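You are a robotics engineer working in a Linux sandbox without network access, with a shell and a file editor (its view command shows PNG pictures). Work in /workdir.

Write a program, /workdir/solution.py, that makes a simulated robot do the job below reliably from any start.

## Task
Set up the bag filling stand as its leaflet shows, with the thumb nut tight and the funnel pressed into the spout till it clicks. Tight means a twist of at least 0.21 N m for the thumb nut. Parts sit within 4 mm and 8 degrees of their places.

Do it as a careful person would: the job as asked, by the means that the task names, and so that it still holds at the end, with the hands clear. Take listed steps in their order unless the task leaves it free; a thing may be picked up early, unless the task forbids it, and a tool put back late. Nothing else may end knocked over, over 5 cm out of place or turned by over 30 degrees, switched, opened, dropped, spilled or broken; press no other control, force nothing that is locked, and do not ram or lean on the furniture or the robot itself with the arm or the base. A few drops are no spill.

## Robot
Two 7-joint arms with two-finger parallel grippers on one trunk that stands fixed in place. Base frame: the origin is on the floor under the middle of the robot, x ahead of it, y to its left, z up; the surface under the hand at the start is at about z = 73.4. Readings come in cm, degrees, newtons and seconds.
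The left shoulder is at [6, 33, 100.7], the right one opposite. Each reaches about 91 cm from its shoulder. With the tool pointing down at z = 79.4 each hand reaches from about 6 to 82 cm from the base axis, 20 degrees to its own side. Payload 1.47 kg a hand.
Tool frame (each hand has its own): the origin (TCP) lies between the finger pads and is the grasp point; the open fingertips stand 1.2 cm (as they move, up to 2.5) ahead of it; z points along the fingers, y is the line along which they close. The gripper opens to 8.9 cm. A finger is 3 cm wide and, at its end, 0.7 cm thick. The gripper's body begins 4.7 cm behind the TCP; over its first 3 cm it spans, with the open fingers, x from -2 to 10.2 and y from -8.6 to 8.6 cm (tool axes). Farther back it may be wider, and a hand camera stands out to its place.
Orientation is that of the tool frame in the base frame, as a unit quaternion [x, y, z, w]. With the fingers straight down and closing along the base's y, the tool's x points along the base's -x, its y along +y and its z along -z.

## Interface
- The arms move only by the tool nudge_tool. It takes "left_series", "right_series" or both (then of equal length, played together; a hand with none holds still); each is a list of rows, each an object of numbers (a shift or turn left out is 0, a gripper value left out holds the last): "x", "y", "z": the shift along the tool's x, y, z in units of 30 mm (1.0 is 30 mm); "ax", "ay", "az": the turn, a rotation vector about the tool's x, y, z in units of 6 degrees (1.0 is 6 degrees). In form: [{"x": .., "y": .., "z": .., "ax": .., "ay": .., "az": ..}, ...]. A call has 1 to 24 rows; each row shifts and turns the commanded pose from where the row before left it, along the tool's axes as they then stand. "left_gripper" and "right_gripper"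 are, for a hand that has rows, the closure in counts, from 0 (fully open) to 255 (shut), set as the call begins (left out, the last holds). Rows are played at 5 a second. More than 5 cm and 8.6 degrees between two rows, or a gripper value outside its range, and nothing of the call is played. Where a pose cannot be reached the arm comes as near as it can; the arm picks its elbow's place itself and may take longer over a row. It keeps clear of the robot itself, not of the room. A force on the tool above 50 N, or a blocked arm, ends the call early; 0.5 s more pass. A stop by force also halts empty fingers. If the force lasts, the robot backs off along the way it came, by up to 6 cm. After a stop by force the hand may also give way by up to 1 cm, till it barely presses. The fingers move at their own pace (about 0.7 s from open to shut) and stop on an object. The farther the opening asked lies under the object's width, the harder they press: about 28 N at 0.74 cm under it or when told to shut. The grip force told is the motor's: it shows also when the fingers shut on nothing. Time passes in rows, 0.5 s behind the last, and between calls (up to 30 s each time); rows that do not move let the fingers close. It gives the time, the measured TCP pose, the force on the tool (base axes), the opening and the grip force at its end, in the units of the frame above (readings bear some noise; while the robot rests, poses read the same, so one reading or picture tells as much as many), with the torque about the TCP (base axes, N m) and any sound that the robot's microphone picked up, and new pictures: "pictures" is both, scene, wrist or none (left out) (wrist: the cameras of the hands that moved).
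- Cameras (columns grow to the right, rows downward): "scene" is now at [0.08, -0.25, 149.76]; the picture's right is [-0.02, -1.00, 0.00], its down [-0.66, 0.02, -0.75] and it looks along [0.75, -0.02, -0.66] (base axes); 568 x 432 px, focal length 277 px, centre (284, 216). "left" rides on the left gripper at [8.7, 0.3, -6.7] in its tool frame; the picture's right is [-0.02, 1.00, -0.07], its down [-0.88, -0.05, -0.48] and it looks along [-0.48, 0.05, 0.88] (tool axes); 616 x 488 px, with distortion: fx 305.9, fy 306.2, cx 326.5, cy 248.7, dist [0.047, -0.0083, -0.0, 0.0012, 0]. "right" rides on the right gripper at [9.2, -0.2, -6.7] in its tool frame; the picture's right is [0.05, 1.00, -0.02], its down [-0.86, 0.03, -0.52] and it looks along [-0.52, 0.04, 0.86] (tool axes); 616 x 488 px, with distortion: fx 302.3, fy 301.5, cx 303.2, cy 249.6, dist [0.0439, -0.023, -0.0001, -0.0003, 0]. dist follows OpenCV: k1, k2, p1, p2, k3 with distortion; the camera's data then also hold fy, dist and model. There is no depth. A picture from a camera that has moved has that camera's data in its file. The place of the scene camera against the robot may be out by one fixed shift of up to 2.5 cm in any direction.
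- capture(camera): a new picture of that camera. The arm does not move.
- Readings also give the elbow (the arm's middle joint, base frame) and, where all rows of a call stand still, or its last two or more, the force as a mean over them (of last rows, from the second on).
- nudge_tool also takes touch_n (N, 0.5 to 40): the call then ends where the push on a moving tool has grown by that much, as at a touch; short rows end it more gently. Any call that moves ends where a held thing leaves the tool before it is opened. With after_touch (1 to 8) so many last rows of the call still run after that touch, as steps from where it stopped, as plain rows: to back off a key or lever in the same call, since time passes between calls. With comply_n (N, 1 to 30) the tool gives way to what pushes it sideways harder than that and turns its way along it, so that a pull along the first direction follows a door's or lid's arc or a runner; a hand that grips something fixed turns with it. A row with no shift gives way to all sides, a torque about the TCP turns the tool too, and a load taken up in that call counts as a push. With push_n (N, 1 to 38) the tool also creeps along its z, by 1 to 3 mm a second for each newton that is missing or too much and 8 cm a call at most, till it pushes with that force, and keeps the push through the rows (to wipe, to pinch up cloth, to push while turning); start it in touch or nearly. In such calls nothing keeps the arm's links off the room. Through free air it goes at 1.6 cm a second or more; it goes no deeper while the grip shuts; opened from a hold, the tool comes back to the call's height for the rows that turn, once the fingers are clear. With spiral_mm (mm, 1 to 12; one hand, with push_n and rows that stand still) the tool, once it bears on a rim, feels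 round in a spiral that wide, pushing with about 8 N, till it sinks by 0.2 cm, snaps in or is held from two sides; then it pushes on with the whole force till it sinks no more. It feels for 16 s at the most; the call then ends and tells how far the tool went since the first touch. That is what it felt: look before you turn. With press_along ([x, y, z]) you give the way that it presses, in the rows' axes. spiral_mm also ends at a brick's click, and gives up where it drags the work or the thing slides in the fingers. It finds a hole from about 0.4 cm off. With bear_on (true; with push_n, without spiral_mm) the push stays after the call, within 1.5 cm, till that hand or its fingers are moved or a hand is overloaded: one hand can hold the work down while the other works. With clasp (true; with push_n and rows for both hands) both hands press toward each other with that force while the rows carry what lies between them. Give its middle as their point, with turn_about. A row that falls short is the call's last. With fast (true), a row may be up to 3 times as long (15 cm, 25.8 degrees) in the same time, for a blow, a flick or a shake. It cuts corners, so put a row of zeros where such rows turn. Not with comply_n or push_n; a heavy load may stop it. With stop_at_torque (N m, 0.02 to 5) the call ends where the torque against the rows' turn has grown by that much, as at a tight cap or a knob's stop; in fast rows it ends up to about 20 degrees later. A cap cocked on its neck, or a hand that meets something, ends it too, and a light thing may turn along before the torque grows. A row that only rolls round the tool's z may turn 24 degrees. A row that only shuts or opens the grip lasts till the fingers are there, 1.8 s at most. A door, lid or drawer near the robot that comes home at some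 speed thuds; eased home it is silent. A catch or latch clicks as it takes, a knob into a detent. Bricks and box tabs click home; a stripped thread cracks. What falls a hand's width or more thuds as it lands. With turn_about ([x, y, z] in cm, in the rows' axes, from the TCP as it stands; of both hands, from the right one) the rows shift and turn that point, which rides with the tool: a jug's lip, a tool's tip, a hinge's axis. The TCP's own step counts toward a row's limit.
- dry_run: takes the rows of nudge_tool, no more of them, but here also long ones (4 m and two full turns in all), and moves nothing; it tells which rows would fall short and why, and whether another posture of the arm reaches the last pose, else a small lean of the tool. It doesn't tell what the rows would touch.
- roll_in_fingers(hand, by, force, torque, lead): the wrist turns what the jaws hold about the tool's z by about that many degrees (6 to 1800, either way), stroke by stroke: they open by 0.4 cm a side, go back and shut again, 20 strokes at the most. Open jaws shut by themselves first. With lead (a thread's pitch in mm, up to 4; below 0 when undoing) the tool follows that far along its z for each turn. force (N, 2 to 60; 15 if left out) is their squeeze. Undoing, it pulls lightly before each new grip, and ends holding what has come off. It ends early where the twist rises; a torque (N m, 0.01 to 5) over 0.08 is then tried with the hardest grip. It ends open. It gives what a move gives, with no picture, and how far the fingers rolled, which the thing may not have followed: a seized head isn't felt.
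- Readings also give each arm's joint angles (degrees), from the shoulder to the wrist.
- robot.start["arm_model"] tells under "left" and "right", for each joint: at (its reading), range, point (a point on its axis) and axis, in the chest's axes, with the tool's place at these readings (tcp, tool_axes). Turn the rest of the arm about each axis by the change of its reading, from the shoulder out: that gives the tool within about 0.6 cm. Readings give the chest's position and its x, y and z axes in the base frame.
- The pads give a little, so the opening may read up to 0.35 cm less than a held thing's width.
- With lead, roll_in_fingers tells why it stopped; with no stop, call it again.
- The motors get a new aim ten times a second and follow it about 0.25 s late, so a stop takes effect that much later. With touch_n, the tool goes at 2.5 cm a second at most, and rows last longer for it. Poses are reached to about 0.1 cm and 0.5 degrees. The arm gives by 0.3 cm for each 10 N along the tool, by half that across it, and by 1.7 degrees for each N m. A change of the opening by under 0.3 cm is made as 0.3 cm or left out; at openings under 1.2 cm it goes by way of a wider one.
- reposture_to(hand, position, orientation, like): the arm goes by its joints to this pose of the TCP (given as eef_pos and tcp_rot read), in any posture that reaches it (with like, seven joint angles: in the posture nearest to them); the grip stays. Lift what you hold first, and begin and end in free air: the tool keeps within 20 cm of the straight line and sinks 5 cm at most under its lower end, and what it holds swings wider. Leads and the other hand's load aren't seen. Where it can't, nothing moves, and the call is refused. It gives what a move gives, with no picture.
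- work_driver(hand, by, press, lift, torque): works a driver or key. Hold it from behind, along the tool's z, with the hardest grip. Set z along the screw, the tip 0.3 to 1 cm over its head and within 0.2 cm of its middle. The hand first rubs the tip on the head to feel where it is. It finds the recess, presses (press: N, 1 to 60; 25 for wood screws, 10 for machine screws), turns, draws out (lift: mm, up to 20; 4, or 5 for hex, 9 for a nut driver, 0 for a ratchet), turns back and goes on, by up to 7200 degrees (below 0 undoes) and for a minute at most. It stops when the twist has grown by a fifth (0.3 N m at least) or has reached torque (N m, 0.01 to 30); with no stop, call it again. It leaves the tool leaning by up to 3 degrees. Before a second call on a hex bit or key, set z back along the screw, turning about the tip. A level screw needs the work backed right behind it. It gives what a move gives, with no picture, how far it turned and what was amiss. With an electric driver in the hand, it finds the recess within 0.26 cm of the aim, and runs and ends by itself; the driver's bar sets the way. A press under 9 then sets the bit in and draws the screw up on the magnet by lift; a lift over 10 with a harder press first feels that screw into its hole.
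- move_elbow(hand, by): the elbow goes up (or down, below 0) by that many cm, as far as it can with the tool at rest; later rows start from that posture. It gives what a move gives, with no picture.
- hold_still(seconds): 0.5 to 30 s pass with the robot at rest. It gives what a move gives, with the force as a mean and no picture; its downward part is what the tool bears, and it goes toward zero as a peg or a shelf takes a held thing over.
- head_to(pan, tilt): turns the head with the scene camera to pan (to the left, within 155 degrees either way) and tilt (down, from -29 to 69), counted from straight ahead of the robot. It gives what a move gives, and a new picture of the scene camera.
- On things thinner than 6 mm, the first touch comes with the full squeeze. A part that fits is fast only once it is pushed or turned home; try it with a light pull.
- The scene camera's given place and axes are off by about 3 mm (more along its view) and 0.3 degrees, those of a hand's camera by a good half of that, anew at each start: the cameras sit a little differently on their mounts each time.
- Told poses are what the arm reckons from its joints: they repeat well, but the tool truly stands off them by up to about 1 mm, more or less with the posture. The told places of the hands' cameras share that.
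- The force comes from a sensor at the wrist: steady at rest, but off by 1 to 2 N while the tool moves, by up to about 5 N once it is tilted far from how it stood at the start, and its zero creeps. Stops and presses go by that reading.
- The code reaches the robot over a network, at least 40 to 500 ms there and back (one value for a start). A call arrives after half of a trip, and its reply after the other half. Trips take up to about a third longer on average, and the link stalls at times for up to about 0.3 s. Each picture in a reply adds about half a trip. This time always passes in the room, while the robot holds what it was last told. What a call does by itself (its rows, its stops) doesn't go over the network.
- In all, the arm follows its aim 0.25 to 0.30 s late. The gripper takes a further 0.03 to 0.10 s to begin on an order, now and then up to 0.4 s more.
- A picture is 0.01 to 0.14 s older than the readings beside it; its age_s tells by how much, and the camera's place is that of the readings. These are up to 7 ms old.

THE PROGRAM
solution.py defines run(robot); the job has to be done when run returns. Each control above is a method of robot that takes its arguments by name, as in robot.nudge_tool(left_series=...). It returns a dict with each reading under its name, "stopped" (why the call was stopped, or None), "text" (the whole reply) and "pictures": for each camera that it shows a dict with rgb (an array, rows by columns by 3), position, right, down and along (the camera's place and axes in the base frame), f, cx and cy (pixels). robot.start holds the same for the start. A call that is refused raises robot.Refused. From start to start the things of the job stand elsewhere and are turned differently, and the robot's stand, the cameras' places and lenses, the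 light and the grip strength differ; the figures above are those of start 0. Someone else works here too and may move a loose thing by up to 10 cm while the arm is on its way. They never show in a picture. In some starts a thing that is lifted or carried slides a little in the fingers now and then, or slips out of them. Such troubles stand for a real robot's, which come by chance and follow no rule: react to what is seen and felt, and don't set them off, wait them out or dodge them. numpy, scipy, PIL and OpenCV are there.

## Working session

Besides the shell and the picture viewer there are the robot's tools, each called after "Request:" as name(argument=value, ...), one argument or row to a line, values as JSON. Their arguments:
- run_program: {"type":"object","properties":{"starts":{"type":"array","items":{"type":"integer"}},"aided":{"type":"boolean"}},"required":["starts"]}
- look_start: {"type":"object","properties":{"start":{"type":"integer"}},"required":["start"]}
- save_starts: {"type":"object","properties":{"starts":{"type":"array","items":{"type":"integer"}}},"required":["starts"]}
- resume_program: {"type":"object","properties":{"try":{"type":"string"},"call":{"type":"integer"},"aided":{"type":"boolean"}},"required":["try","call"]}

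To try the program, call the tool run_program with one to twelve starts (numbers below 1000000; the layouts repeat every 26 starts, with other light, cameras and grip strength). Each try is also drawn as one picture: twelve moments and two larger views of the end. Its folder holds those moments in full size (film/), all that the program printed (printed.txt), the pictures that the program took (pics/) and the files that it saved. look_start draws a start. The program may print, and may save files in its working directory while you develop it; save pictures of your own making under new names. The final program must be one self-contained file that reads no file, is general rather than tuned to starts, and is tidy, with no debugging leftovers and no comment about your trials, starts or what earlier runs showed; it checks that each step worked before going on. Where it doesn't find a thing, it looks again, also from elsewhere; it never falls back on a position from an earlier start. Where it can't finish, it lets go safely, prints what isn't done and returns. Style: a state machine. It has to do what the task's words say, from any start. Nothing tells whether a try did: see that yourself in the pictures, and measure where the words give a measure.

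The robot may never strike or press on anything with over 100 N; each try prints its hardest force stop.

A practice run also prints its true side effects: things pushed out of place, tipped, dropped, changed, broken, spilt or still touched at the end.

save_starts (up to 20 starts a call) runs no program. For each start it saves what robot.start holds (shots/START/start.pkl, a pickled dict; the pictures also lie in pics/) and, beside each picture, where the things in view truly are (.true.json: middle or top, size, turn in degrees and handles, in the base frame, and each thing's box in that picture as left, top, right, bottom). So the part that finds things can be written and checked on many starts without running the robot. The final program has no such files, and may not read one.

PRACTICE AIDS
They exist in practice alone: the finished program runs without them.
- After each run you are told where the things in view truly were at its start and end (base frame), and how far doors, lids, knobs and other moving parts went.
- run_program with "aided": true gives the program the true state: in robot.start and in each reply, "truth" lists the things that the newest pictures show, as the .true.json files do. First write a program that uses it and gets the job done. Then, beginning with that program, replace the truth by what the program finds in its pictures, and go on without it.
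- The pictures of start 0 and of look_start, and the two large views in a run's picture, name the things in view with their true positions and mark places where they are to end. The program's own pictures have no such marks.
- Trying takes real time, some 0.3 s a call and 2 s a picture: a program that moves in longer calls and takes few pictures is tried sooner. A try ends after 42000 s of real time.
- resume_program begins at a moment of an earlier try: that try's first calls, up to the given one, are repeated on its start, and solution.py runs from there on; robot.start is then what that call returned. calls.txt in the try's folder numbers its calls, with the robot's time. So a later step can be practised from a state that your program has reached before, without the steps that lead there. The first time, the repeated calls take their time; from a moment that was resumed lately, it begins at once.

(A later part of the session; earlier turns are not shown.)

```bash
cd /workdir && ls && ls src dev && wc -l src/*.py && cat src/h_world.py
```

```text
dev
pics
runs
shots
solution.py
src
start0
dev:
__pycache__
basemove.py
build.sh
cal.pkl
cfg.py
cfg0.py
cfg_nut16.py
collect.py
data.py
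ed.py
exp1.py
exp2.py
exp3.py
fake.py
final_v1.py
fk.sh
geo.py
held.pkl
ins.sh
lib0.py
m.png
m2.png
mont.py
shapefit.py
show.sh
slides.py
sum.sh
t_ba.py
t_base.py
t_cal.py
t_col.py
t_dims.py
t_dish.py
t_drag.py
t_drag2.py
t_find.py
t_held.py
t_home.py
t_hue.py
t_mc.py
t_nut16.py
t_nut16b.py
t_nutall.py
t_nutfalse.py
t_nuthold.py
t_ring.py
t_search.py
t_slides.py
t_st.py
t_swing.py
t_way.py
t_world.py
t_zoom.py
vt.py
wrap.py

src:
a_geometry.py
b_shapes.py
c_parts.py
d_kinematics.py
e_vision.py
f_hand.py
g_planner.py
h_world.py
i_job.py
   86 src/a_geometry.py
   86 src/b_shapes.py
  182 src/c_parts.py
   74 src/d_kinematics.py
  297 src/e_vision.py
  189 src/f_hand.py
   74 src/g_planner.py
  407 src/h_world.py
  453 src/i_job.py
 1848 total
# ----------------------------------------------------------------------------
# What is where
# ----------------------------------------------------------------------------

TABLE_ABOUT = 73.4
FARTHEST_MOVE = 13
NO_POINTS = np.zeros((0, 3))


def thinned(points, spacing):
    return points[np.unique(np.floor(points / spacing), axis=0, return_index=True)[1]]


def clear_of(part, points):
    """Which of the points are neither on nor under the part."""
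    skin = part.skin()
    return (cKDTree(skin[:, :2]).query(points[:, :2])[0] > 1.3) | (points[:, 2] > skin[:, 2].max() + 2)


def leaning_panels(points, table):
    """Points all over the leaflets that lean back behind the work, of which stereo sees only some print."""
    def leans_back(normal):
        return (abs(abs(normal[..., 2]) - 0.37) < 0.2) & (normal[..., 0] * np.sign(normal[..., 2]) < -0.7)

    random, panels = np.random.default_rng(0), [NO_POINTS]
    while len(points) > 50:
        a, b, c = points[random.integers(len(points), size=(3, 6000))]
        normals = unit(np.cross(b - a, c - a))
        leaning = leans_back(normals)
        near = abs(normals[leaning] @ points.T - (normals * a).sum(1)[leaning, None]) < 0.5
        if near.sum(1).max(initial=0) < 70:
            break
        on = points[near[near.sum(1).argmax()]]
        middle, normal = on.mean(0), np.linalg.svd(on - on.mean(0), full_matrices=False)[2][2]
        level = unit(np.cross(normal, Z))
        rising = np.cross(level, normal) / np.cross(level, normal)[2]
        span = np.sort((on - middle) @ level)
        span = max(np.split(span, np.flatnonzero(np.diff(span) > 9) + 1), key=len)
        aside, behind = (points - middle) @ level, (middle - points) @ normal * np.sign(normal[2])
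        abreast = (aside > span[0] - 1) & (aside < span[-1] + 1)
        if leans_back(normal) and np.ptp(on[:, 2]) > 3 and (abreast & (abs(behind - 5) < 3)).sum() < len(span) / 8:
            panels.append([middle + u * level + (table + height - middle[2]) * rising
                           for u in np.arange(span[0] - 1, span[-1] + 1.5) for height in range(26)])
        points = points[(abs(behind) > 1.5) | ~abreast]
    return np.concatenate(panels)


class World:
    """The table, the stand as far as it is built, the loose parts and the other things."""

    def __init__(self):
        self.table, self.scale = TABLE_ABOUT, 1.0
        self.parts = {name: Part(name, self.scale) for name in PIECES}
        self.fitted, self.clutter, self.empty_places = [BASE], NO_POINTS, NO_POINTS

    def missing(self):
        """The parts still to be found, the largest first, since it may hide a smaller one."""
        return sorted((part for part in self.parts.values() if not part.found), key=lambda part: -part.shape.radius)

    def others(self, *parts):
        return [other for other in self.parts.values() if other.found and other not in parts]

    def screens(self, part, pose):
        """The faces of the other parts, were this one at that pose; what is fitted to the base goes with it."""
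        quads = [NO_SCREENS]
        for other in self.others(part):
            carried = part.name == BASE and other.name in self.fitted
            quads.append(apply(pose @ inv(part.pose) @ other.pose if carried else other.pose, other.shape.quads))
        return np.concatenate(quads)

    def space(self, *without):
        """The free space without those parts. A base that has gone missing is taken to be where it last was."""
        parts = [part for part in {self.parts[BASE], *self.others(*without)} if part.pose is not None]
        return Space(self.table, np.concatenate([self.clutter] + [part.skin() for part in parts]))

    def seat(self, part):
        return self.parts[part.host].pose @ part.seat

    def put(self, part, pose):
        """Notes where a part is; what is fitted to the base goes with it."""
        for name in self.fitted[1:] if part.name == BASE else ():
            self.parts[name].pose = pose @ inv(part.pose) @ self.parts[name].pose
        part.pose, part.found = pose, True

    def in_sight(self, part, views):
        """The largest share of the part that one of the views would show."""
        screens = self.screens(part, part.pose)
        return max((view.shows(apply(inv(view.pose), part.skin()[::7]), screens).mean() for view in views), default=0)

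    def scored(self, part, pose, views):
        return likeness(part, pose, views, self.screens(part, pose)), pose

    def fit(self, part, pose, views, spread, tolerances=(6, 4, 2.5, 1.5, 1)):
        return self.scored(part, refine(part, pose, views, self.screens(part, pose), spread, tolerances), views)

    def rest(self, part, pose, views):
        """The likeness and pose of the part near that pose: flat on the table, unless it clearly lies otherwise."""
        flat = self.fit(part, part.grounded(part.nearest_rest(pose)[1], self.table), views, (.7, .7, 0, 0, 0, 6))
        if part.name == BASE:
            return flat
        score, free = self.fit(part, pose, views, (.7, .7, .7, 6, 6, 6))
        if self.sunk(part, flat[1]):
            return score * (not self.sunk(part, free)), free
        return flat if self.sunk(part, free) or score < flat[0] + 0.08 else (score - 0.08, free)

    def ground(self, points):
        """The height of the table, or of the base's plate, under each point."""
        base = self.parts[BASE]
        over_plate = abs(apply(inv(base.pose), points) - base.shape.middle) < base.shape.high - base.shape.middle - 0.4
        return self.table + self.scale * PLATE * over_plate[:, :2].all(1)

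    def sunk(self, part, pose):
        skin = apply(pose, part.shape.skin)
        return bool((skin[:, 2] < self.ground(skin) - 0.4).any())

    def unexplained(self, part, view):
        """The view's edge maps without the edges of the other parts."""
        known = np.zeros_like(view.clear)
        for other in self.others(part):
            columns, rows = np.int32(Outline(view, other.shape, inv(view.pose) @ other.pose, NO_SCREENS, 1).pixels.T)
            known[rows, columns] = 1
        return view.edge_maps * (cv2.dilate(known, np.ones((9, 9))) == 0)

    def candidates(self, part, views, key_views, middle, radius, tumbled=False):
        """The likeliest poses of the part within that radius of the middle, lying flat or else tumbled anyhow."""
        steps, found = np.arange(-radius, radius, 0.6), []
        spots = np.array([(middle[0] + x, middle[1] + y, self.table)
                          for x in steps for y in steps if x * x + y * y < radius ** 2])
        rests, spread = part.rests, (1, 1, .7, 0, 0, 8)
        if part.name != BASE:
            spots[:, 2] = self.ground(spots)
            rests, spread = (part.tumbles(), (1, 1, 1, 10, 10, 10)) if tumbled else (rests, (1, 1, .05, 0, 0, 8))
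        for view in key_views:
            edge_maps = self.unexplained(part, view)
            proposed = sum((proposals(part, rest, spots, view, edge_maps) for rest in rests), [])
            found += [self.fit(part, pose, [view], spread, (8, 5, 3, 2, 1.2)) for _, pose in distinct(part, proposed, 30)]
        found = [self.fit(part, pose, views, spread, (5, 3, 2, 1.2)) for _, pose in distinct(part, found, 8)]
        if all(score < CERTAIN + 0.05 for score, _ in found):
            found += [self.fit(part, shift(0.7 * aside) @ pose, views, spread, (3, 2, 1.2))
                      for _, pose in distinct(part, found, 3) for aside in (X, -X, Y, -Y)]
        return distinct(part, [(score, pose) for score, pose in found
                               if stands_out(part, pose, views) and not could_be_anything(part, pose, views)], 3)

    def locate_base(self, views, key_views, middle, radius):
        """Looks for the bare base, which tells the table's height, and tells whether it is there."""
        base = self.parts[BASE]
        for score, pose in self.candidates(base, views, key_views, middle, radius):
            if score > RECOGNISED:
                self.put(base, pose)
                self.table = pose[2, 3]
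                return True
        return False

    def locate(self, part, views, key_views, middle, radius, needed, tumbled=False):
        """Looks for the part and tells whether it is there.

        Where other things stand, or where a close look has found nothing, it has to show better.
        """
        clutter, found = cKDTree(self.clutter), []
        for _, pose in self.candidates(part, views, key_views, middle, radius, tumbled):
            score, pose = self.rest(part, pose, views)
            doubtful = ((clutter.query(apply(pose, part.shape.skin))[0] < 0.8).mean() > 0.3
                        or (np.linalg.norm(self.empty_places - apply(pose, part.hub), axis=1) < 3).any())
            found.append((score - 0.1 * doubtful, pose))
        for score, pose in distinct(part, found, 1):
            if score > needed:
                self.put(part, pose)
                self.clutter = self.clutter[clear_of(part, self.clutter)]
                return True
        return False

    def track(self, part, views):
        """Brings a loose part's pose up to date from close views, or marks it as missing."""
        score, part.pose = self.rest(part, part.pose, views)
        part.found = score > RECOGNISED
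        if score < CERTAIN:
            self.locate(part, views, views[-1:], part.place(), FARTHEST_MOVE, max(score + 0.05, RECOGNISED))
        if not part.found:
            self.empty_places = np.r_[self.empty_places, [part.place()]]
        return part.found

    def track_held(self, view):
        """Brings up to date how a part sits in the fingers of the hand that looks, and tells whether it shows."""
        hand, part = view.hand, view.hand.part
        score, grip = fit_held(part, hand.grip, view, self.screens(part, part.pose))
        seen = score > 0.7 * RECOGNISED
        hand.grip = grip if seen else hand.grip
        part.pose = hand.pose @ hand.grip
        return seen

    def notice_moves(self, view, but):
        """Follows the loose parts that the view shows away from their places, and tells whether there were any."""
        moved = False
        for part in self.others(but, *(self.parts[name] for name in self.fitted)):
            if self.in_sight(part, [view]) > 0.7 and self.scored(part, part.pose, [view])[0] < 0.6 * RECOGNISED:
                moved |= self.locate(part, [view], [view], part.place(), FARTHEST_MOVE, CERTAIN)
        return moved

    def track_stand(self, views):
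        """Brings the stand's pose and the ring arm's swing on the post up to date, or marks the stand as missing."""
        base, parts = self.parts[BASE], [self.parts[name] for name in self.fitted]

        def poses(x, y, yaw, swung):
            return [twist((x, y, 0, 0, 0, yaw), base.place()) @ turn(Z * swung * (part.name in SWINGING), base.pose[:3, 3])
                    @ part.pose for part in parts]

        change = adjust([(view, part.shape, self.screens(part, part.pose)) for part in parts for view in views],
                        lambda change: [inv(view.pose) @ pose for pose in poses(*change) for view in views],
                        (.4, .4, 2, 2), (6, 4, 2.5, 1.5, 1))
        for part, pose in zip(parts, poses(*change)):
            part.pose = pose
        base.found = (any(self.scored(part, part.pose, views)[0] > RECOGNISED for part in parts)
                      or all(self.in_sight(part, views) < 0.4 for part in parts))
        return base.found

    def seated(self, part, views):
        """Measures a part on the stand and tells whether it has gone into its place."""
        score, pose = self.fit(part, part.pose, views, (.3, .3, .3, 4, 4, 4), (8, 5, 3, 2, 1.2, 1))
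        part.pose, part.found = closest(pose @ part.symmetries, self.seat(part)), score > 0.8 * RECOGNISED
        offset = part.pose[:3, 3] - self.seat(part)[:3, 3]
        return bool(part.found and np.linalg.norm(offset[:2]) < 0.35 and abs(offset[2]) < 0.2 + min(part.entry / 3, 0.5)
                    and angle_between(part.pose[:3, 2], Z) < (10 if part.name == RING_ARM else 6))

    def track_nut(self, views):
        """Brings up to date how far down the stud the nut is and how it is turned, or marks it as missing."""
        self.track_stand(views)
        nut, post = self.parts[NUT], self.parts[BASE].pose[:3, 3]
        upright = shift((post - nut.place()) * [1, 1, 0]) @ nut.nearest_rest(nut.pose)[1]
        score, nut.pose = self.fit(nut, upright, views, (.03, .03, .2, 0, 0, 8))
        nut.found = score > 0.8 * RECOGNISED
        return nut.found

    def nut_gap(self):
        return self.parts[NUT].place()[2] - self.table - self.scale * (ARM_TOP + NUT_HEIGHT / 2)

    def calibrate(self, hands, views):
        """Adjusts the cameras' mounts, the table's height, the parts' size and their places all together."""
        parts = self.others()

        def unpack(change):
            sized = np.diag([1 + change[0]] * 3 + [1])
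            mounts = {hand: twist(change[2 + 6 * i:8 + 6 * i]) for i, hand in enumerate(hands)}
            poses = [twist((x, y, change[1], 0, 0, yaw), part.place()) @ part.grounded(part.pose, self.table)
                     for part, (x, y, yaw) in zip(parts, change[14:].reshape(-1, 3))]
            return sized, mounts, poses

        def place(change):
            sized, mounts, poses = unpack(change)
            to_cameras = inv(np.array([view.told @ mounts[view.hand] for view in views]))
            return np.concatenate([to_cameras @ pose @ sized for pose in poses])

        change = adjust([(view, part.shape, self.screens(part, part.pose)) for part in parts for view in views], place,
                        [.03, 1] + [.2, .2, .3, .3, .3, .3] * 2 + [.4, .4, 2] * len(parts), (5, 3, 2, 1.5, 1, .8))
        _, mounts, poses = unpack(change)
        self.scale, self.table = self.scale * (1 + change[0]), self.table + change[1]
        self.parts = {name: Part(name, self.scale) for name in PIECES}
        for hand in hands:
            hand.correction = mounts[hand]
        for part, pose in zip(parts, poses):
            self.put(self.parts[part.name], pose)

    def map_clutter(self, points):
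        """Keeps the stereo points that belong to no part, as columns that reach down to the table."""
        points = thinned(points[points[:, 2] > self.table + 1], 0.6)
        for part in self.others():
            points = points[clear_of(part, points)]
        points = points[cKDTree(points).query_ball_point(points, 2.0, return_length=True) >= 7]
        columns = np.concatenate([points - drop * Z for drop in range(30)])
        self.clutter = np.r_[thinned(columns[columns[:, 2] > self.table], 0.7), leaning_panels(points, self.table)]


# ----------------------------------------------------------------------------
# Choosing the hand and the hold
# ----------------------------------------------------------------------------

PRESS_OPENING, PRESS_HEIGHT = 1.0, 3.3
AWKWARD, DRAG, STAND_OFF, NEAREST_SPOT = 9.0, 6, 2.3, 38

Plan = collections.namedtuple('Plan', 'cost hand hold take target')
Drag = collections.namedtuple('Drag', 'hand first way on_top')
Stroke = collections.namedtuple('Stroke', 'hand hold first sweep')


def free_spot(world, part):
    """A roomy spot on the table before the stand that both hands reach."""
    base, things = world.parts[BASE].place(), cKDTree(world.space(part).points[:, :2])
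    spots = base[:2] + np.array(list(itertools.product(range(-24, 1, 2), range(-26, 27, 2))))
    spots = spots[spots[:, 0] > NEAREST_SPOT]
    costs = np.maximum(0, 13 - things.query(spots)[0]) + np.linalg.norm(spots - (46, 0.5 * base[1]), axis=1) / 6
    return np.r_[spots[costs.argmin()], world.table]


def table_targets(world, part, ways):
    """Poses in which the part may be put down, upright or in a second way halfway, and what each leaves to do."""
    spot, targets, costs = shift(free_spot(world, part)) @ turn(Z * heading(world.seat(part)[:3, 0])), [], []
    for index, rest in enumerate([part.rests[0], shift(0.6 * Z) @ part.halfway][:ways]):
        for yaw in range(-180, 180, 15) if index or not part.round else [0]:
            targets.extend(spot @ turn(Z * yaw) @ rest @ part.symmetries)
            costs += [AWKWARD * index + (0 if part.round else abs(yaw) / 60)] * len(part.symmetries)
    return np.array(targets), np.array(costs)


def plan_transfer(world, hands, part, failed_takes):
    """How to take the part to its seat or, where that is awkward, first to a better place on the table."""
    space, seats = world.space(part), world.seat(part) @ part.symmetries

    @functools.cache
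    def taking(hand, index):
        poses = part.pose @ part.symmetries @ part.holds[index].pose
        shunned = sum(2.0 * (apart(poses, failed) < 3) for failed in failed_takes)
        cost, best = space.best_pose(hand, poses, part.holds[index].opening, 3, shunned)
        return cost, poses[best]

    def best_plan(targets, extra, rise, limit):
        best = Plan(limit, None, None, None, None)
        for (index, hold), hand in itertools.product(enumerate(part.holds), hands):
            if hold.cost < best.cost and (hold.fits or targets is not seats):
                cost, take = taking(hand, index)
                if hold.cost + cost < best.cost:
                    more, target = space.best_pose(hand, targets @ hold.pose, hold.width + RELEASE, rise, extra)
                    if hold.cost + cost + more < best.cost:
                        best = Plan(hold.cost + cost + more, hand, hold, take, None if targets is seats else targets[target])
        return best

    plan = best_plan(seats, 0, part.entry + HOVER, np.inf)
    rest = part.nearest_rest(part.pose)[0]
    well_placed = plan.hand and rest == 0 and np.linalg.norm((part.place() - free_spot(world, part))[:2]) < 4
    if plan.cost > AWKWARD and not well_placed:
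        staged = best_plan(*table_targets(world, part, 2 if rest else 1), 3, plan.cost - 3)
        plan = staged if staged.hand else plan
    return plan


def ways_to_shift(part, table):
    """Where shut fingers may be set to shift the part, whether that is on its top, and how it then moves, bit by bit.

    A round part on its side is rolled from behind, round the point where its axis meets the table. From its top it
    can only be slid lengthwise, and not even that if the top is a thin rim.
    """
    skin, middle, axis, steps = part.skin(), part.place(), part.pose[:3, 2], np.linspace(0, DRAG, 19)
    top = skin[(skin[:, 2] - np.linalg.norm((skin - middle)[:, :2], axis=1)).argmax()]
    rolls = part.round and abs(axis[2]) < 0.6
    for angle in range(0, 360, 20) if not rolls else () if part.name == FUNNEL else (0, 180):
        yield top, True, [shift(step * turn(Z * (heading(axis) + angle))[:3, 0]) for step in steps]
    for side in (-1, 1) if rolls else ():
        level = max(middle[2], top[2] - 3)
        pivot = middle - axis * (middle[2] - table) / np.copysign(max(abs(axis[2]), 0.01), axis[2])
        way, crown = side * unit(np.cross(Z, middle - pivot)), skin[skin[:, 2] > level]
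        point = np.r_[(crown[crown @ way < min(crown @ way) + 0.3].mean(0) - STAND_OFF * way)[:2], level]
        yield point, False, [turn(Z * side * np.degrees(step / np.hypot(*(point - pivot)[:2])), pivot) for step in steps]


def plan_drag(world, hands, part, bad_places):
    """How to shift the part into the open, and not back to a bad place: the hand, its first pose, and its way."""
    space, skin, spot, best = world.space(part), part.skin() + 0.6 * Z, free_spot(world, part), (np.inf, None)
    postures = np.array([tool_pose(0 * Z, yaw, lean) @ shift(-finger_reach(0) * Z)
                         for yaw in range(0, 360, 20) for lean in (0 * Y, -20 * Y, -40 * Y, 25 * X, -25 * X)])
    for point, on_top, moves in ways_to_shift(part, world.table):
        gaps = [space.tree.query(apply(move, skin))[0].min() for move in moves[::3]]
        way, end = [apply(move, point) - point for move in moves], apply(moves[-1], part.place())
        cost = (2 * max(0, 6 - gaps[-1]) + np.linalg.norm(end - spot)
                + sum(20 * (np.linalg.norm(end - place) < 2) for place in bad_places))
        if min(gaps) > min(0.5, gaps[0] - 0.1) and cost < best[0] and end[0] + way[-1][0] > NEAREST_SPOT:
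            swept = Space(space.table, np.concatenate([NO_POINTS if on_top else part.skin()]
                                                      + [space.points - step for step in way[::6]]))
            for hand in hands:
                too_far = np.where(hand.arm.slack(shift(point + way[-1]) @ postures) < 1, np.inf, 0)
                more, index = swept.best_pose(hand, shift(point) @ postures, 0, 3, too_far)
                if cost + more < best[0]:
                    best = cost + more, Drag(hand, shift(point) @ postures[index], way, on_top)
    if not best[1]:
        raise Setback(f'neither hand can take or shift the {part.name} as it lies')
    return best[1]


def plan_stroke(world, hands):
    """The hand, hold and starting pose with which the nut can be turned farthest in one go."""
    nut, options = world.parts[NUT], []
    space = world.space(nut)
    seat = shift((nut.place()[2] - apply(world.seat(nut), nut.hub)[2]) * Z) @ world.seat(nut)
    for hand, hold in itertools.product(hands, [hold for hold in nut.holds if hold.fits and hold.cost <= 3]):
        poses = np.array([seat @ turn(-Z * angle) @ hold.pose for angle in range(0, 360, 12)])
        boxes = hand.boxes(hold.opening)
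        free = ((hand.arm.slack(poses) > 1.5) & (hand.arm.slack(poses @ shift(-BACK_OFF * Z)) > 0.7)
                & (abs(hand.arm.roll(poses)) < 140) & [space.gap(pose, boxes) > 0.1 for pose in poses])
        for first in range(len(poses)):
            sweep = 12 * np.argmin(np.r_[np.roll(free, -first), False]) - 48
            options.append((sweep - 20 * hold.cost, Stroke(hand, hold, turn(-18 * Z, seat[:3, 3]) @ poses[first], sweep)))
    stroke = max(options, key=lambda option: option[0])[1]
    if stroke.sweep < 24:
        raise Setback('neither hand has room to turn the thumb nut')
    return stroke


def plan_press(world, hands):
    """The hand and tool pose that put the finger ends into the funnel's throat."""
    funnel = world.parts[FUNNEL]
    throat, space = apply(funnel.pose, world.scale * PRESS_HEIGHT * Z), world.space(funnel, world.parts[SPOUT])
    poses = np.array([tool_pose(throat, yaw) @ turn(pitch * Y) @ shift(-finger_reach(PRESS_OPENING) * Z)
                      for yaw in range(0, 360, 15) for pitch in range(-24, 25, 6)])
    _, index, hand = min(((*space.best_pose(hand, poses, PRESS_OPENING, 6), hand) for hand in hands),
                         key=lambda entry: entry[0])
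    if index is None:
        raise Setback('neither hand reaches into the funnel')
    return hand, poses[index]
```

```bash
cd /workdir && cat src/i_job.py | head -420
```

```text
# ----------------------------------------------------------------------------
# The state machine
# ----------------------------------------------------------------------------

SURVEYS = ((57, 32, 10), (45, 42, 16), (66, 22, 4))
SURVEY_HEIGHT, WORK_RADIUS = 41, 42
SEARCH_SPOTS, SEARCH_HEIGHTS = tuple(itertools.product((42, 63), (-34, -12, 12, 34))), (32, 32, 41, 36)
HOVER, TOUCH, FIRM = 0.8, 4, 8
TIGHT_AIM, NUT_NEAR = 1.55 * 0.21, 0.3
HARDEST_PRESS = 44
MOST_STEPS, MOST_SETBACKS = 500, 8


class Job:
    """Sets up the stand. Each state does one step, checks it and returns the next state, or raises a Setback."""

    def __init__(self, robot):
        self.link, self.world = Link(robot), World()
        self.hands = [Hand(self.link, side) for side in ('left', 'right')]
        self.hand, self.part = self.hands[0], None
        self.plan = self.goal = self.stroke = self.stroke_start = None
        self.expected_gap = self.twist = 0.0
        self.surveyed = self.nut_tight = self.funnel_clicked = False
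        self.setbacks, self.failed_takes, self.bad_places, self.news = 0, [], [], set()

    def run(self, state):
        for _ in range(MOST_STEPS):
            try:
                state = state()
            except Setback as setback:
                print(f'Setback: {setback}.')
                self.setbacks += 1
                state = self.recover
            if state is None or self.setbacks > MOST_SETBACKS:
                break
        self.finish()

    def achieved(self, news):
        """Tells of a finished step. One that is finished for the first time starts the count of setbacks anew."""
        print(news)
        if news not in self.news:
            self.setbacks, self.failed_takes, self.bad_places = 0, [], []
        self.news.add(news)

    # ---- Moves that several states share

    def travel(self, hand, goal, opening=None):
        """Takes the hand, with what it holds, through free space to the goal; the other hand makes way first."""
        if hand is not self.hand:
            self.travel(self.hand, self.hand.parking)
            self.hand = hand
        space = self.world.space(hand.part)
        if not hand.part:
            hand.straighten(space)
        path = space.route(hand, goal, opening, 2, 15)
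        if not path and goal is not hand.halt:
            self.travel(hand, hand.halt)
            hand.straighten(space)
        path = path or space.route(hand, goal, opening, 2, 0) or space.route(hand, goal, opening, 0.6, 0)
        if not path and goal is hand.halt:
            path = space.route(hand, goal, opening, 3, None)
        if not path:
            raise Setback(f'the {hand.side} hand has no free way')
        hand.play(path, opening)
        if apart(hand.pose, goal) > 2:
            raise Setback(f'the {hand.side} hand was stopped on its way')
        hand.tare()

    def look_down(self, hand, spot, height):
        """Three views from high over a spot, far enough apart for stereo."""
        space, views = self.world.space(), []
        for offset in ((6, 0), (0, -6 * hand.outward), (0, 0)):
            for rise in range(0, 12, 2):
                eye = np.r_[np.add(spot[:2], offset), space.table + height + rise]
                pose = hand.within_reach(hand.camera_at(eye, 0, -33 * Y), 2)
                if space.gap(pose, hand.boxes(FULL_OPENING)) > 2.5:
                    break
            self.travel(hand, pose, FULL_OPENING)
            views.append(hand.look())
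        return views

    def look_aslant(self, hand, part, distance, yaws):
        """A view of the part from about that distance, from the best of the given sides; none if all are blocked."""
        middle, screens = apply(part.pose, part.shape.middle), self.world.screens(part, part.pose)
        poses = np.array([hand.looking_at(middle, distance + more, yaw, lean * Y)
                          for more in (0, 8) for yaw in yaws for lean in (0, -15, -30, -45)])
        costs = [8 * hidden(part.skin()[::20] - eye, screens - eye).mean() + np.linalg.norm(eye - middle) / 4
                 for eye in (poses @ hand.mount)[:, :3, 3]]
        index = self.world.space().best_pose(hand, poses, FULL_OPENING, extra=np.array(costs), least_gap=3)[1]
        if index is None:
            return []
        self.travel(hand, poses[index], FULL_OPENING)
        return [hand.look()]

    def look_twice(self, part):
        """A view from where the hand is and one from another side, with the stand's pose brought up to date."""
        yaws = yaw_and_lean(self.hand.pose)[0] + np.r_[-120:-59:20, 60:121:20]
        views = [self.hand.look()] + self.look_aslant(self.hand, part, 22, yaws)
        if not self.world.track_stand(views):
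            raise Setback('the stand is not where it was')
        return views

    def grasp(self, pose, width):
        """Feels the way to a nearby pose and shuts the fingers on something of that width."""
        hand = self.hand
        if apart(hand.pose, pose) > 0.6:
            hand.move(pose, 1.0, touch_n=TOUCH)
        if apart(hand.pose, pose) > 0.6:
            raise Setback(f'the fingers met something on their way to the {self.part.name}')
        hand.settle(pose)
        hand.tare()
        hand.set_opening(0)
        if abs(hand.opening - width) > 0.35:
            raise Setback(f'the fingers did not close on the {self.part.name}')

    def aim(self):
        """Looks at the held part and at the stand, and works out the tool pose that seats the one on the other."""
        world, hand, part = self.world, self.hand, self.part
        view = hand.look()
        if not world.track_held(view):
            raise Setback(f'the {part.name} is not in the fingers as it was')
        if not world.track_stand([view]):
            raise Setback('the stand is not where it was')
        self.goal = closest(world.seat(part) @ part.symmetries @ inv(hand.grip), self.goal)

    def short_of_goal(self):
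        return self.hand.pose[2, 3] - self.goal[2, 3]

    # ---- States: finding things

    def survey(self):
        """Finds the table, the base and the parts from above, and sets the cameras true on them."""
        world, views, stations = self.world, [hand.look() for hand in self.hands], []
        ahead, *asides = SURVEYS[self.setbacks % len(SURVEYS)]
        for hand in self.hands[::-1]:
            stations += [self.look_down(hand, (ahead, hand.outward * aside), SURVEY_HEIGHT) for aside in asides]
        views, key_views = views + sum(stations, []), [station[-1] for station in stations]
        if not world.locate_base(views, key_views if self.setbacks else key_views[1::2], (ahead, 0), WORK_RADIUS):
            raise Setback('the stand base is not in sight')
        world.calibrate(self.hands, views)
        middle = world.parts[BASE].place()
        for part in world.missing():
            world.locate(part, views, key_views, middle, WORK_RADIUS, CERTAIN)
        world.map_clutter(np.concatenate([stereo_points(view, others, world.table) for *others, view in stations]))
        for hand, side in itertools.product(self.hands, (-1, 1)):
            views += self.look_aslant(hand, world.parts[BASE], 23, side * np.arange(60, 121, 20))
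        world.calibrate(self.hands, views)
        self.surveyed = True
        self.achieved('The stand base is found.')
        return self.choose

    def search(self):
        """Looks for a missing part: where it last was, at the stand, and then all over the table."""
        world, part, base = self.world, self.world.missing()[0], self.world.parts[BASE]
        stand, last = base.place() - 6 * X, [] if part.pose is None else [part.place() - 5 * X]
        around = sorted((np.r_[spot, world.table] for spot in SEARCH_SPOTS), key=lambda spot: np.linalg.norm(spot - stand))
        free_hands = [hand for hand in self.hands if not hand.part]
        height = SEARCH_HEIGHTS[self.setbacks % len(SEARCH_HEIGHTS)]
        needed = CERTAIN if self.setbacks < 3 else RECOGNISED
        for count, spot in enumerate([*last, stand, *around]):
            hand = min(free_hands, key=lambda hand: np.linalg.norm(hand.arm.shoulder - spot))
            views = self.look_down(hand, (np.clip(spot[0], 42, 68), np.clip(spot[1], -45, 45)), height)
            for side in (-1, 1) if spot is stand else ():
                views += self.look_aslant(hand, base, 23, side * np.arange(40, 121, 20))
            if (world.locate(part, views, views[-2:], spot, height, needed)
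                    or last and count < 2 and world.locate(part, views, views[-2:], spot + 5 * X, 15, needed, True)):
                return self.choose
        raise Setback(f'the {part.name} is not in sight')

    def choose(self):
        """Picks the next step of the leaflet."""
        world = self.world
        waiting = [name for name in LEAFLET_ORDER if name not in world.fitted]
        if world.missing():
            return self.search
        if any(hand.part for hand in self.hands):
            return self.carry
        if NUT in world.fitted and not self.nut_tight:
            return self.reach_nut
        if not waiting:
            return self.check_stand if self.funnel_clicked else self.touch_funnel
        self.part = world.parts[waiting[0]]
        self.plan = plan_transfer(world, self.hands, self.part, self.failed_takes)
        return self.approach if self.plan.hand else self.drag

    # ---- States: bringing a part to its place

    def drag(self):
        """Slides or rolls a part that neither hand can take into the open, with shut fingers."""
        try:
            hand, first, way, on_top = plan_drag(self.world, self.hands, self.part, self.bad_places)
            self.travel(hand, shift(3 * Z) @ first, 0)
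        finally:
            self.part.found = False
        if on_top:
            hand.lower(3.6, TOUCH)
            hand.bear(TOUCH, [hand.pose] * 3 + [shift(step) @ hand.pose for step in way])
        elif not hand.lower(3, TOUCH)['stopped']:
            hand.play([shift(step) @ first for step in way], touch_n=TOUCH)
        hand.let_go()
        self.bad_places.append(self.part.place())
        self.part.pose = shift(way[-1]) @ self.part.pose
        raise Setback(f'the {self.part.name} had to be drawn into the open')

    def approach(self):
        """Comes down to the part in two stages, looking each time whether it still lies as planned."""
        world, part, (_, hand, hold, planned, _) = self.world, self.part, self.plan
        take = planned
        self.failed_takes.append(planned)
        for rise in (7, 0):
            self.travel(hand, hand.within_reach(shift(rise * Z) @ take @ shift(-BACK_OFF * Z)), hold.opening)
            view = hand.look()
            if not world.track(part, [view]):
                raise Setback(f'the {part.name} is not where it was')
            take = closest(part.pose @ part.symmetries @ hold.pose, take)
            if world.notice_moves(view, part) or apart(take, planned) > 1.5:
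                return self.choose
        self.plan = self.plan._replace(take=take)
        return self.take

    def take(self):
        part, (_, hand, hold, take, target) = self.part, self.plan
        hand.settle(take @ shift(-BACK_OFF * Z), 0.2)
        self.grasp(take, hold.width)
        self.link.sounds.clear()
        hand.part, hand.grip = part, inv(hold.pose)
        if hand.move(shift(3 * Z) @ hand.pose, 1.0, touch_n=FIRM)['stopped'] and hand.force[2] < -2:
            hand.let_go()
            return self.inspect
        return self.carry if target is None else self.set_down

    def carry(self):
        world, hand, part = self.world, self.plan.hand, self.part
        view = hand.look()
        world.track_held(view)
        world.notice_moves(view, part)
        poses = world.seat(part) @ part.symmetries @ inv(hand.grip)
        index = world.space(part).best_pose(hand, poses, hand.opening + RELEASE, part.entry + HOVER, least_gap=0)[1]
        if index is None:
            return self.put_back
        self.goal = poses[index]
        self.travel(hand, hand.within_reach(shift((part.entry + HOVER + 4) * Z) @ self.goal))
        return self.align

    def align(self):
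        """Brings the held part straight over its seat by sight."""
        for _ in range(5):
            self.aim()
            hover = shift((self.part.entry + HOVER) * Z) @ self.goal
            there = apart(self.hand.pose, hover) < 0.3
            self.hand.settle(hover)
            if there:
                return self.insert
        raise Setback(f'the {self.part.name} does not keep still over its place')

    def insert(self):
        """Lowers the part until it is home, feeling round for the way in where it bears on an edge."""
        hand, part = self.hand, self.part
        home = min(0.45 * part.entry, 0.63)
        hand.tare()
        for attempt in range(5):
            hand.lower(self.short_of_goal() + 0.4, FIRM if attempt else TOUCH)
            if self.short_of_goal() > home:
                self.aim()
            if self.short_of_goal() > home:
                feeling = {'spiral_mm': 3} if attempt else {}
                hand.bear(FIRM, [hand.pose] * 10, **feeling)
            if self.short_of_goal() <= home:
                hand.let_go()
                return self.inspect
            hand.relax()
        raise Setback(f'the {part.name} does not go home')

    def inspect(self):
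        """Checks from two sides that the part sits in its place with the hand off it."""
        world, part = self.world, self.part
        if not world.seated(part, self.look_twice(part)):
            raise Setback(f'the {part.name} is not in its place')
        world.fitted.append(part.name)
        self.achieved(f'The {part.name} is in its place.')
        return self.choose

    def put_back(self):
        """Chooses where on the table to put a part that cannot be fitted as it is held."""
        hand, part = self.plan.hand, self.part
        targets, costs = table_targets(self.world, part, 2)
        index = self.world.space(part).best_pose(hand, targets @ inv(hand.grip), hand.opening + RELEASE, 3, costs)[1]
        if index is None:
            raise Setback(f'there is no way to put the {part.name} down')
        self.plan = self.plan._replace(target=targets[index])
        return self.set_down

    def set_down(self):
        world, hand, part, target = self.world, self.plan.hand, self.part, self.plan.target
        self.travel(hand, shift(3 * Z) @ target @ inv(hand.grip))
        world.track_held(hand.look())
        hand.settle(shift(3 * Z) @ target @ inv(hand.grip), 0.2)
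        hand.tare()
        hand.lower(3.6, TOUCH)
        hand.let_go()
        world.track(part, [hand.look()])
        return self.choose

    # ---- States: running the thumb nut down, stroke by stroke

    def reach_nut(self):
        self.part, self.stroke = self.world.parts[NUT], plan_stroke(self.world, self.hands)
        self.expected_gap = self.world.nut_gap()
        self.travel(self.stroke.hand, self.stroke.first @ shift(-BACK_OFF * Z), self.stroke.hold.opening)
        return self.grip_nut

    def stroke_pose(self, angle, rise=0.0):
        """The tool's pose so many degrees into the stroke, going down with the thread."""
        return (shift((rise - THREAD_PITCH * angle / 360) * Z) @ turn(-angle * Z, self.part.place()) @ self.stroke_start)

    def stroke_angle(self):
        return (20 - turn_vector(self.hand.pose @ inv(self.stroke_start))[2]) % 360 - 20

    def nut_flats(self):
        """The tool's pose at the pair of the nut's flats that lies nearest to the stroke's start."""
        return closest(self.part.pose @ self.part.symmetries @ self.stroke.hold.pose, self.stroke.first)

    def grip_nut(self):
        world = self.world
        if not world.track_nut([self.hand.look()]) or world.nut_gap() > max(self.expected_gap, 0) + 0.35:
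            world.fitted.remove(NUT)
            raise Setback('the thumb nut does not run down the stud')
        self.grasp(self.nut_flats(), self.stroke.hold.width)
        self.stroke_start = self.hand.pose
        return self.turn_nut

    def turn_nut(self):
        free = self.world.nut_gap() > NUT_NEAR
        angles = np.linspace(0, self.stroke.sweep, 2 + int(self.stroke.sweep / (16 if free else 5)))
        reply = self.hand.play([self.stroke_pose(angle, -0.1) for angle in angles], stop_at_torque=0.15, fast=bool(free))
        return self.tighten_nut if reply['stopped'] else self.swing_back

    def tighten_nut(self):
        """Turns on in small steps, bearing down to keep the stand still, until the twist is well over the one asked."""
        hand, axis, twists = self.hand, self.part.place(), [0, 0]
        for _ in range(20):
            hand.play([shift(GIVE * (hand.force - FIRM * Z)) @ turn(-2.5 * Z, axis) @ hand.pose] * 3)
            twists.append(hand.torque_about(axis)[2])
            self.twist = np.mean(twists[-3:])
            if self.twist > TIGHT_AIM or self.stroke_angle() > self.stroke.sweep + 10:
                break
        if self.twist < TIGHT_AIM:
            hand.relax()
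            return self.swing_back
        hand.let_go()
        return self.check_nut

    def swing_back(self):
        hand, nut, angle = self.hand, self.part, self.stroke_angle()
        nut.pose = self.stroke_pose(angle) @ inv(self.stroke_start) @ nut.pose
        self.expected_gap -= THREAD_PITCH * angle / 360
        start = -turn_vector(self.nut_flats() @ inv(self.stroke_start))[2]
        hand.set_opening(self.stroke.hold.opening)
        way = [self.stroke_pose(back) for back in np.linspace(angle, start, 2 + int(abs(angle - start) / 20))]
        hand.play(way[1:-1] + [self.nut_flats()] * 2, fast=True)
        return self.grip_nut

    def check_nut(self):
        """Checks that the twist came from the nut bearing on the ring arm, which now stands level."""
        world, ring_arm = self.world, self.world.parts[RING_ARM]
        ring_arm.pose = world.seat(ring_arm)
        views = self.look_twice(ring_arm)
        if not (world.seated(ring_arm, views) and world.track_nut(views)) or world.nut_gap() > NUT_NEAR + 0.2:
            ring_arm.found = self.part.found = True
            raise Setback('the thumb nut binds without clamping the ring arm')
        self.nut_tight = True
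        self.achieved(f'The thumb nut is tight at {self.twist:.2f} N m.')
        return self.choose

    # ---- States: the funnel's catch and the last look

    def touch_funnel(self):
        """Sets the finger ends into the funnel's throat."""
        hand, pose = plan_press(self.world, self.hands)
        self.travel(hand, shift(6 * Z) @ pose, PRESS_OPENING)
        hand.lower(7.2, TOUCH)
        return self.press_funnel

    def press_funnel(self):
        """Presses a little harder each time, until the funnel clicks."""
        hand, pose = self.hand, self.hand.pose
        for _ in range(30):
            if not self.link.heard('snap', 'click') and hand.force[2] < HARDEST_PRESS and apart(hand.pose, pose) < 2:
                hand.play([shift(GIVE * hand.force * [1, 1, 0] - 0.2 * Z) @ hand.pose])
        self.funnel_clicked = self.link.heard('snap', 'click')
        hand.relax()
        hand.move(shift(6 * Z) @ hand.pose, 1.0)
        if not self.funnel_clicked:
            self.world.fitted.remove(FUNNEL)
            raise Setback('the funnel did not click')
        self.achieved('The funnel has clicked into the spout.')
        return self.choose

    def check_stand(self):
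        """Checks that the parts which nothing clamps are still in their places."""
        world, parts = self.world, [self.world.parts[FUNNEL], self.world.parts[DISH]]
        views = [view for part, side in zip(parts, (-1, 1))
                 for view in self.look_aslant(self.hand, part, 28, side * np.arange(20, 121, 20))]
        if not world.track_stand(views):
            raise Setback('the stand is not where it was')
        for part in parts:
            if world.in_sight(part, views) > 0.6 and not world.seated(part, views):
                world.fitted.remove(part.name)
                self.funnel_clicked &= part.name != FUNNEL
                raise Setback(f'the {part.name} is no longer in its place')
        return None

    # ---- Setbacks and the end

    def recover(self):
        """Frees the hand and chooses where to take up the work again."""
        hand, part = self.hand, self.hand.part
        if not self.surveyed:
            return self.survey
        if part and hand.holds_something():
```

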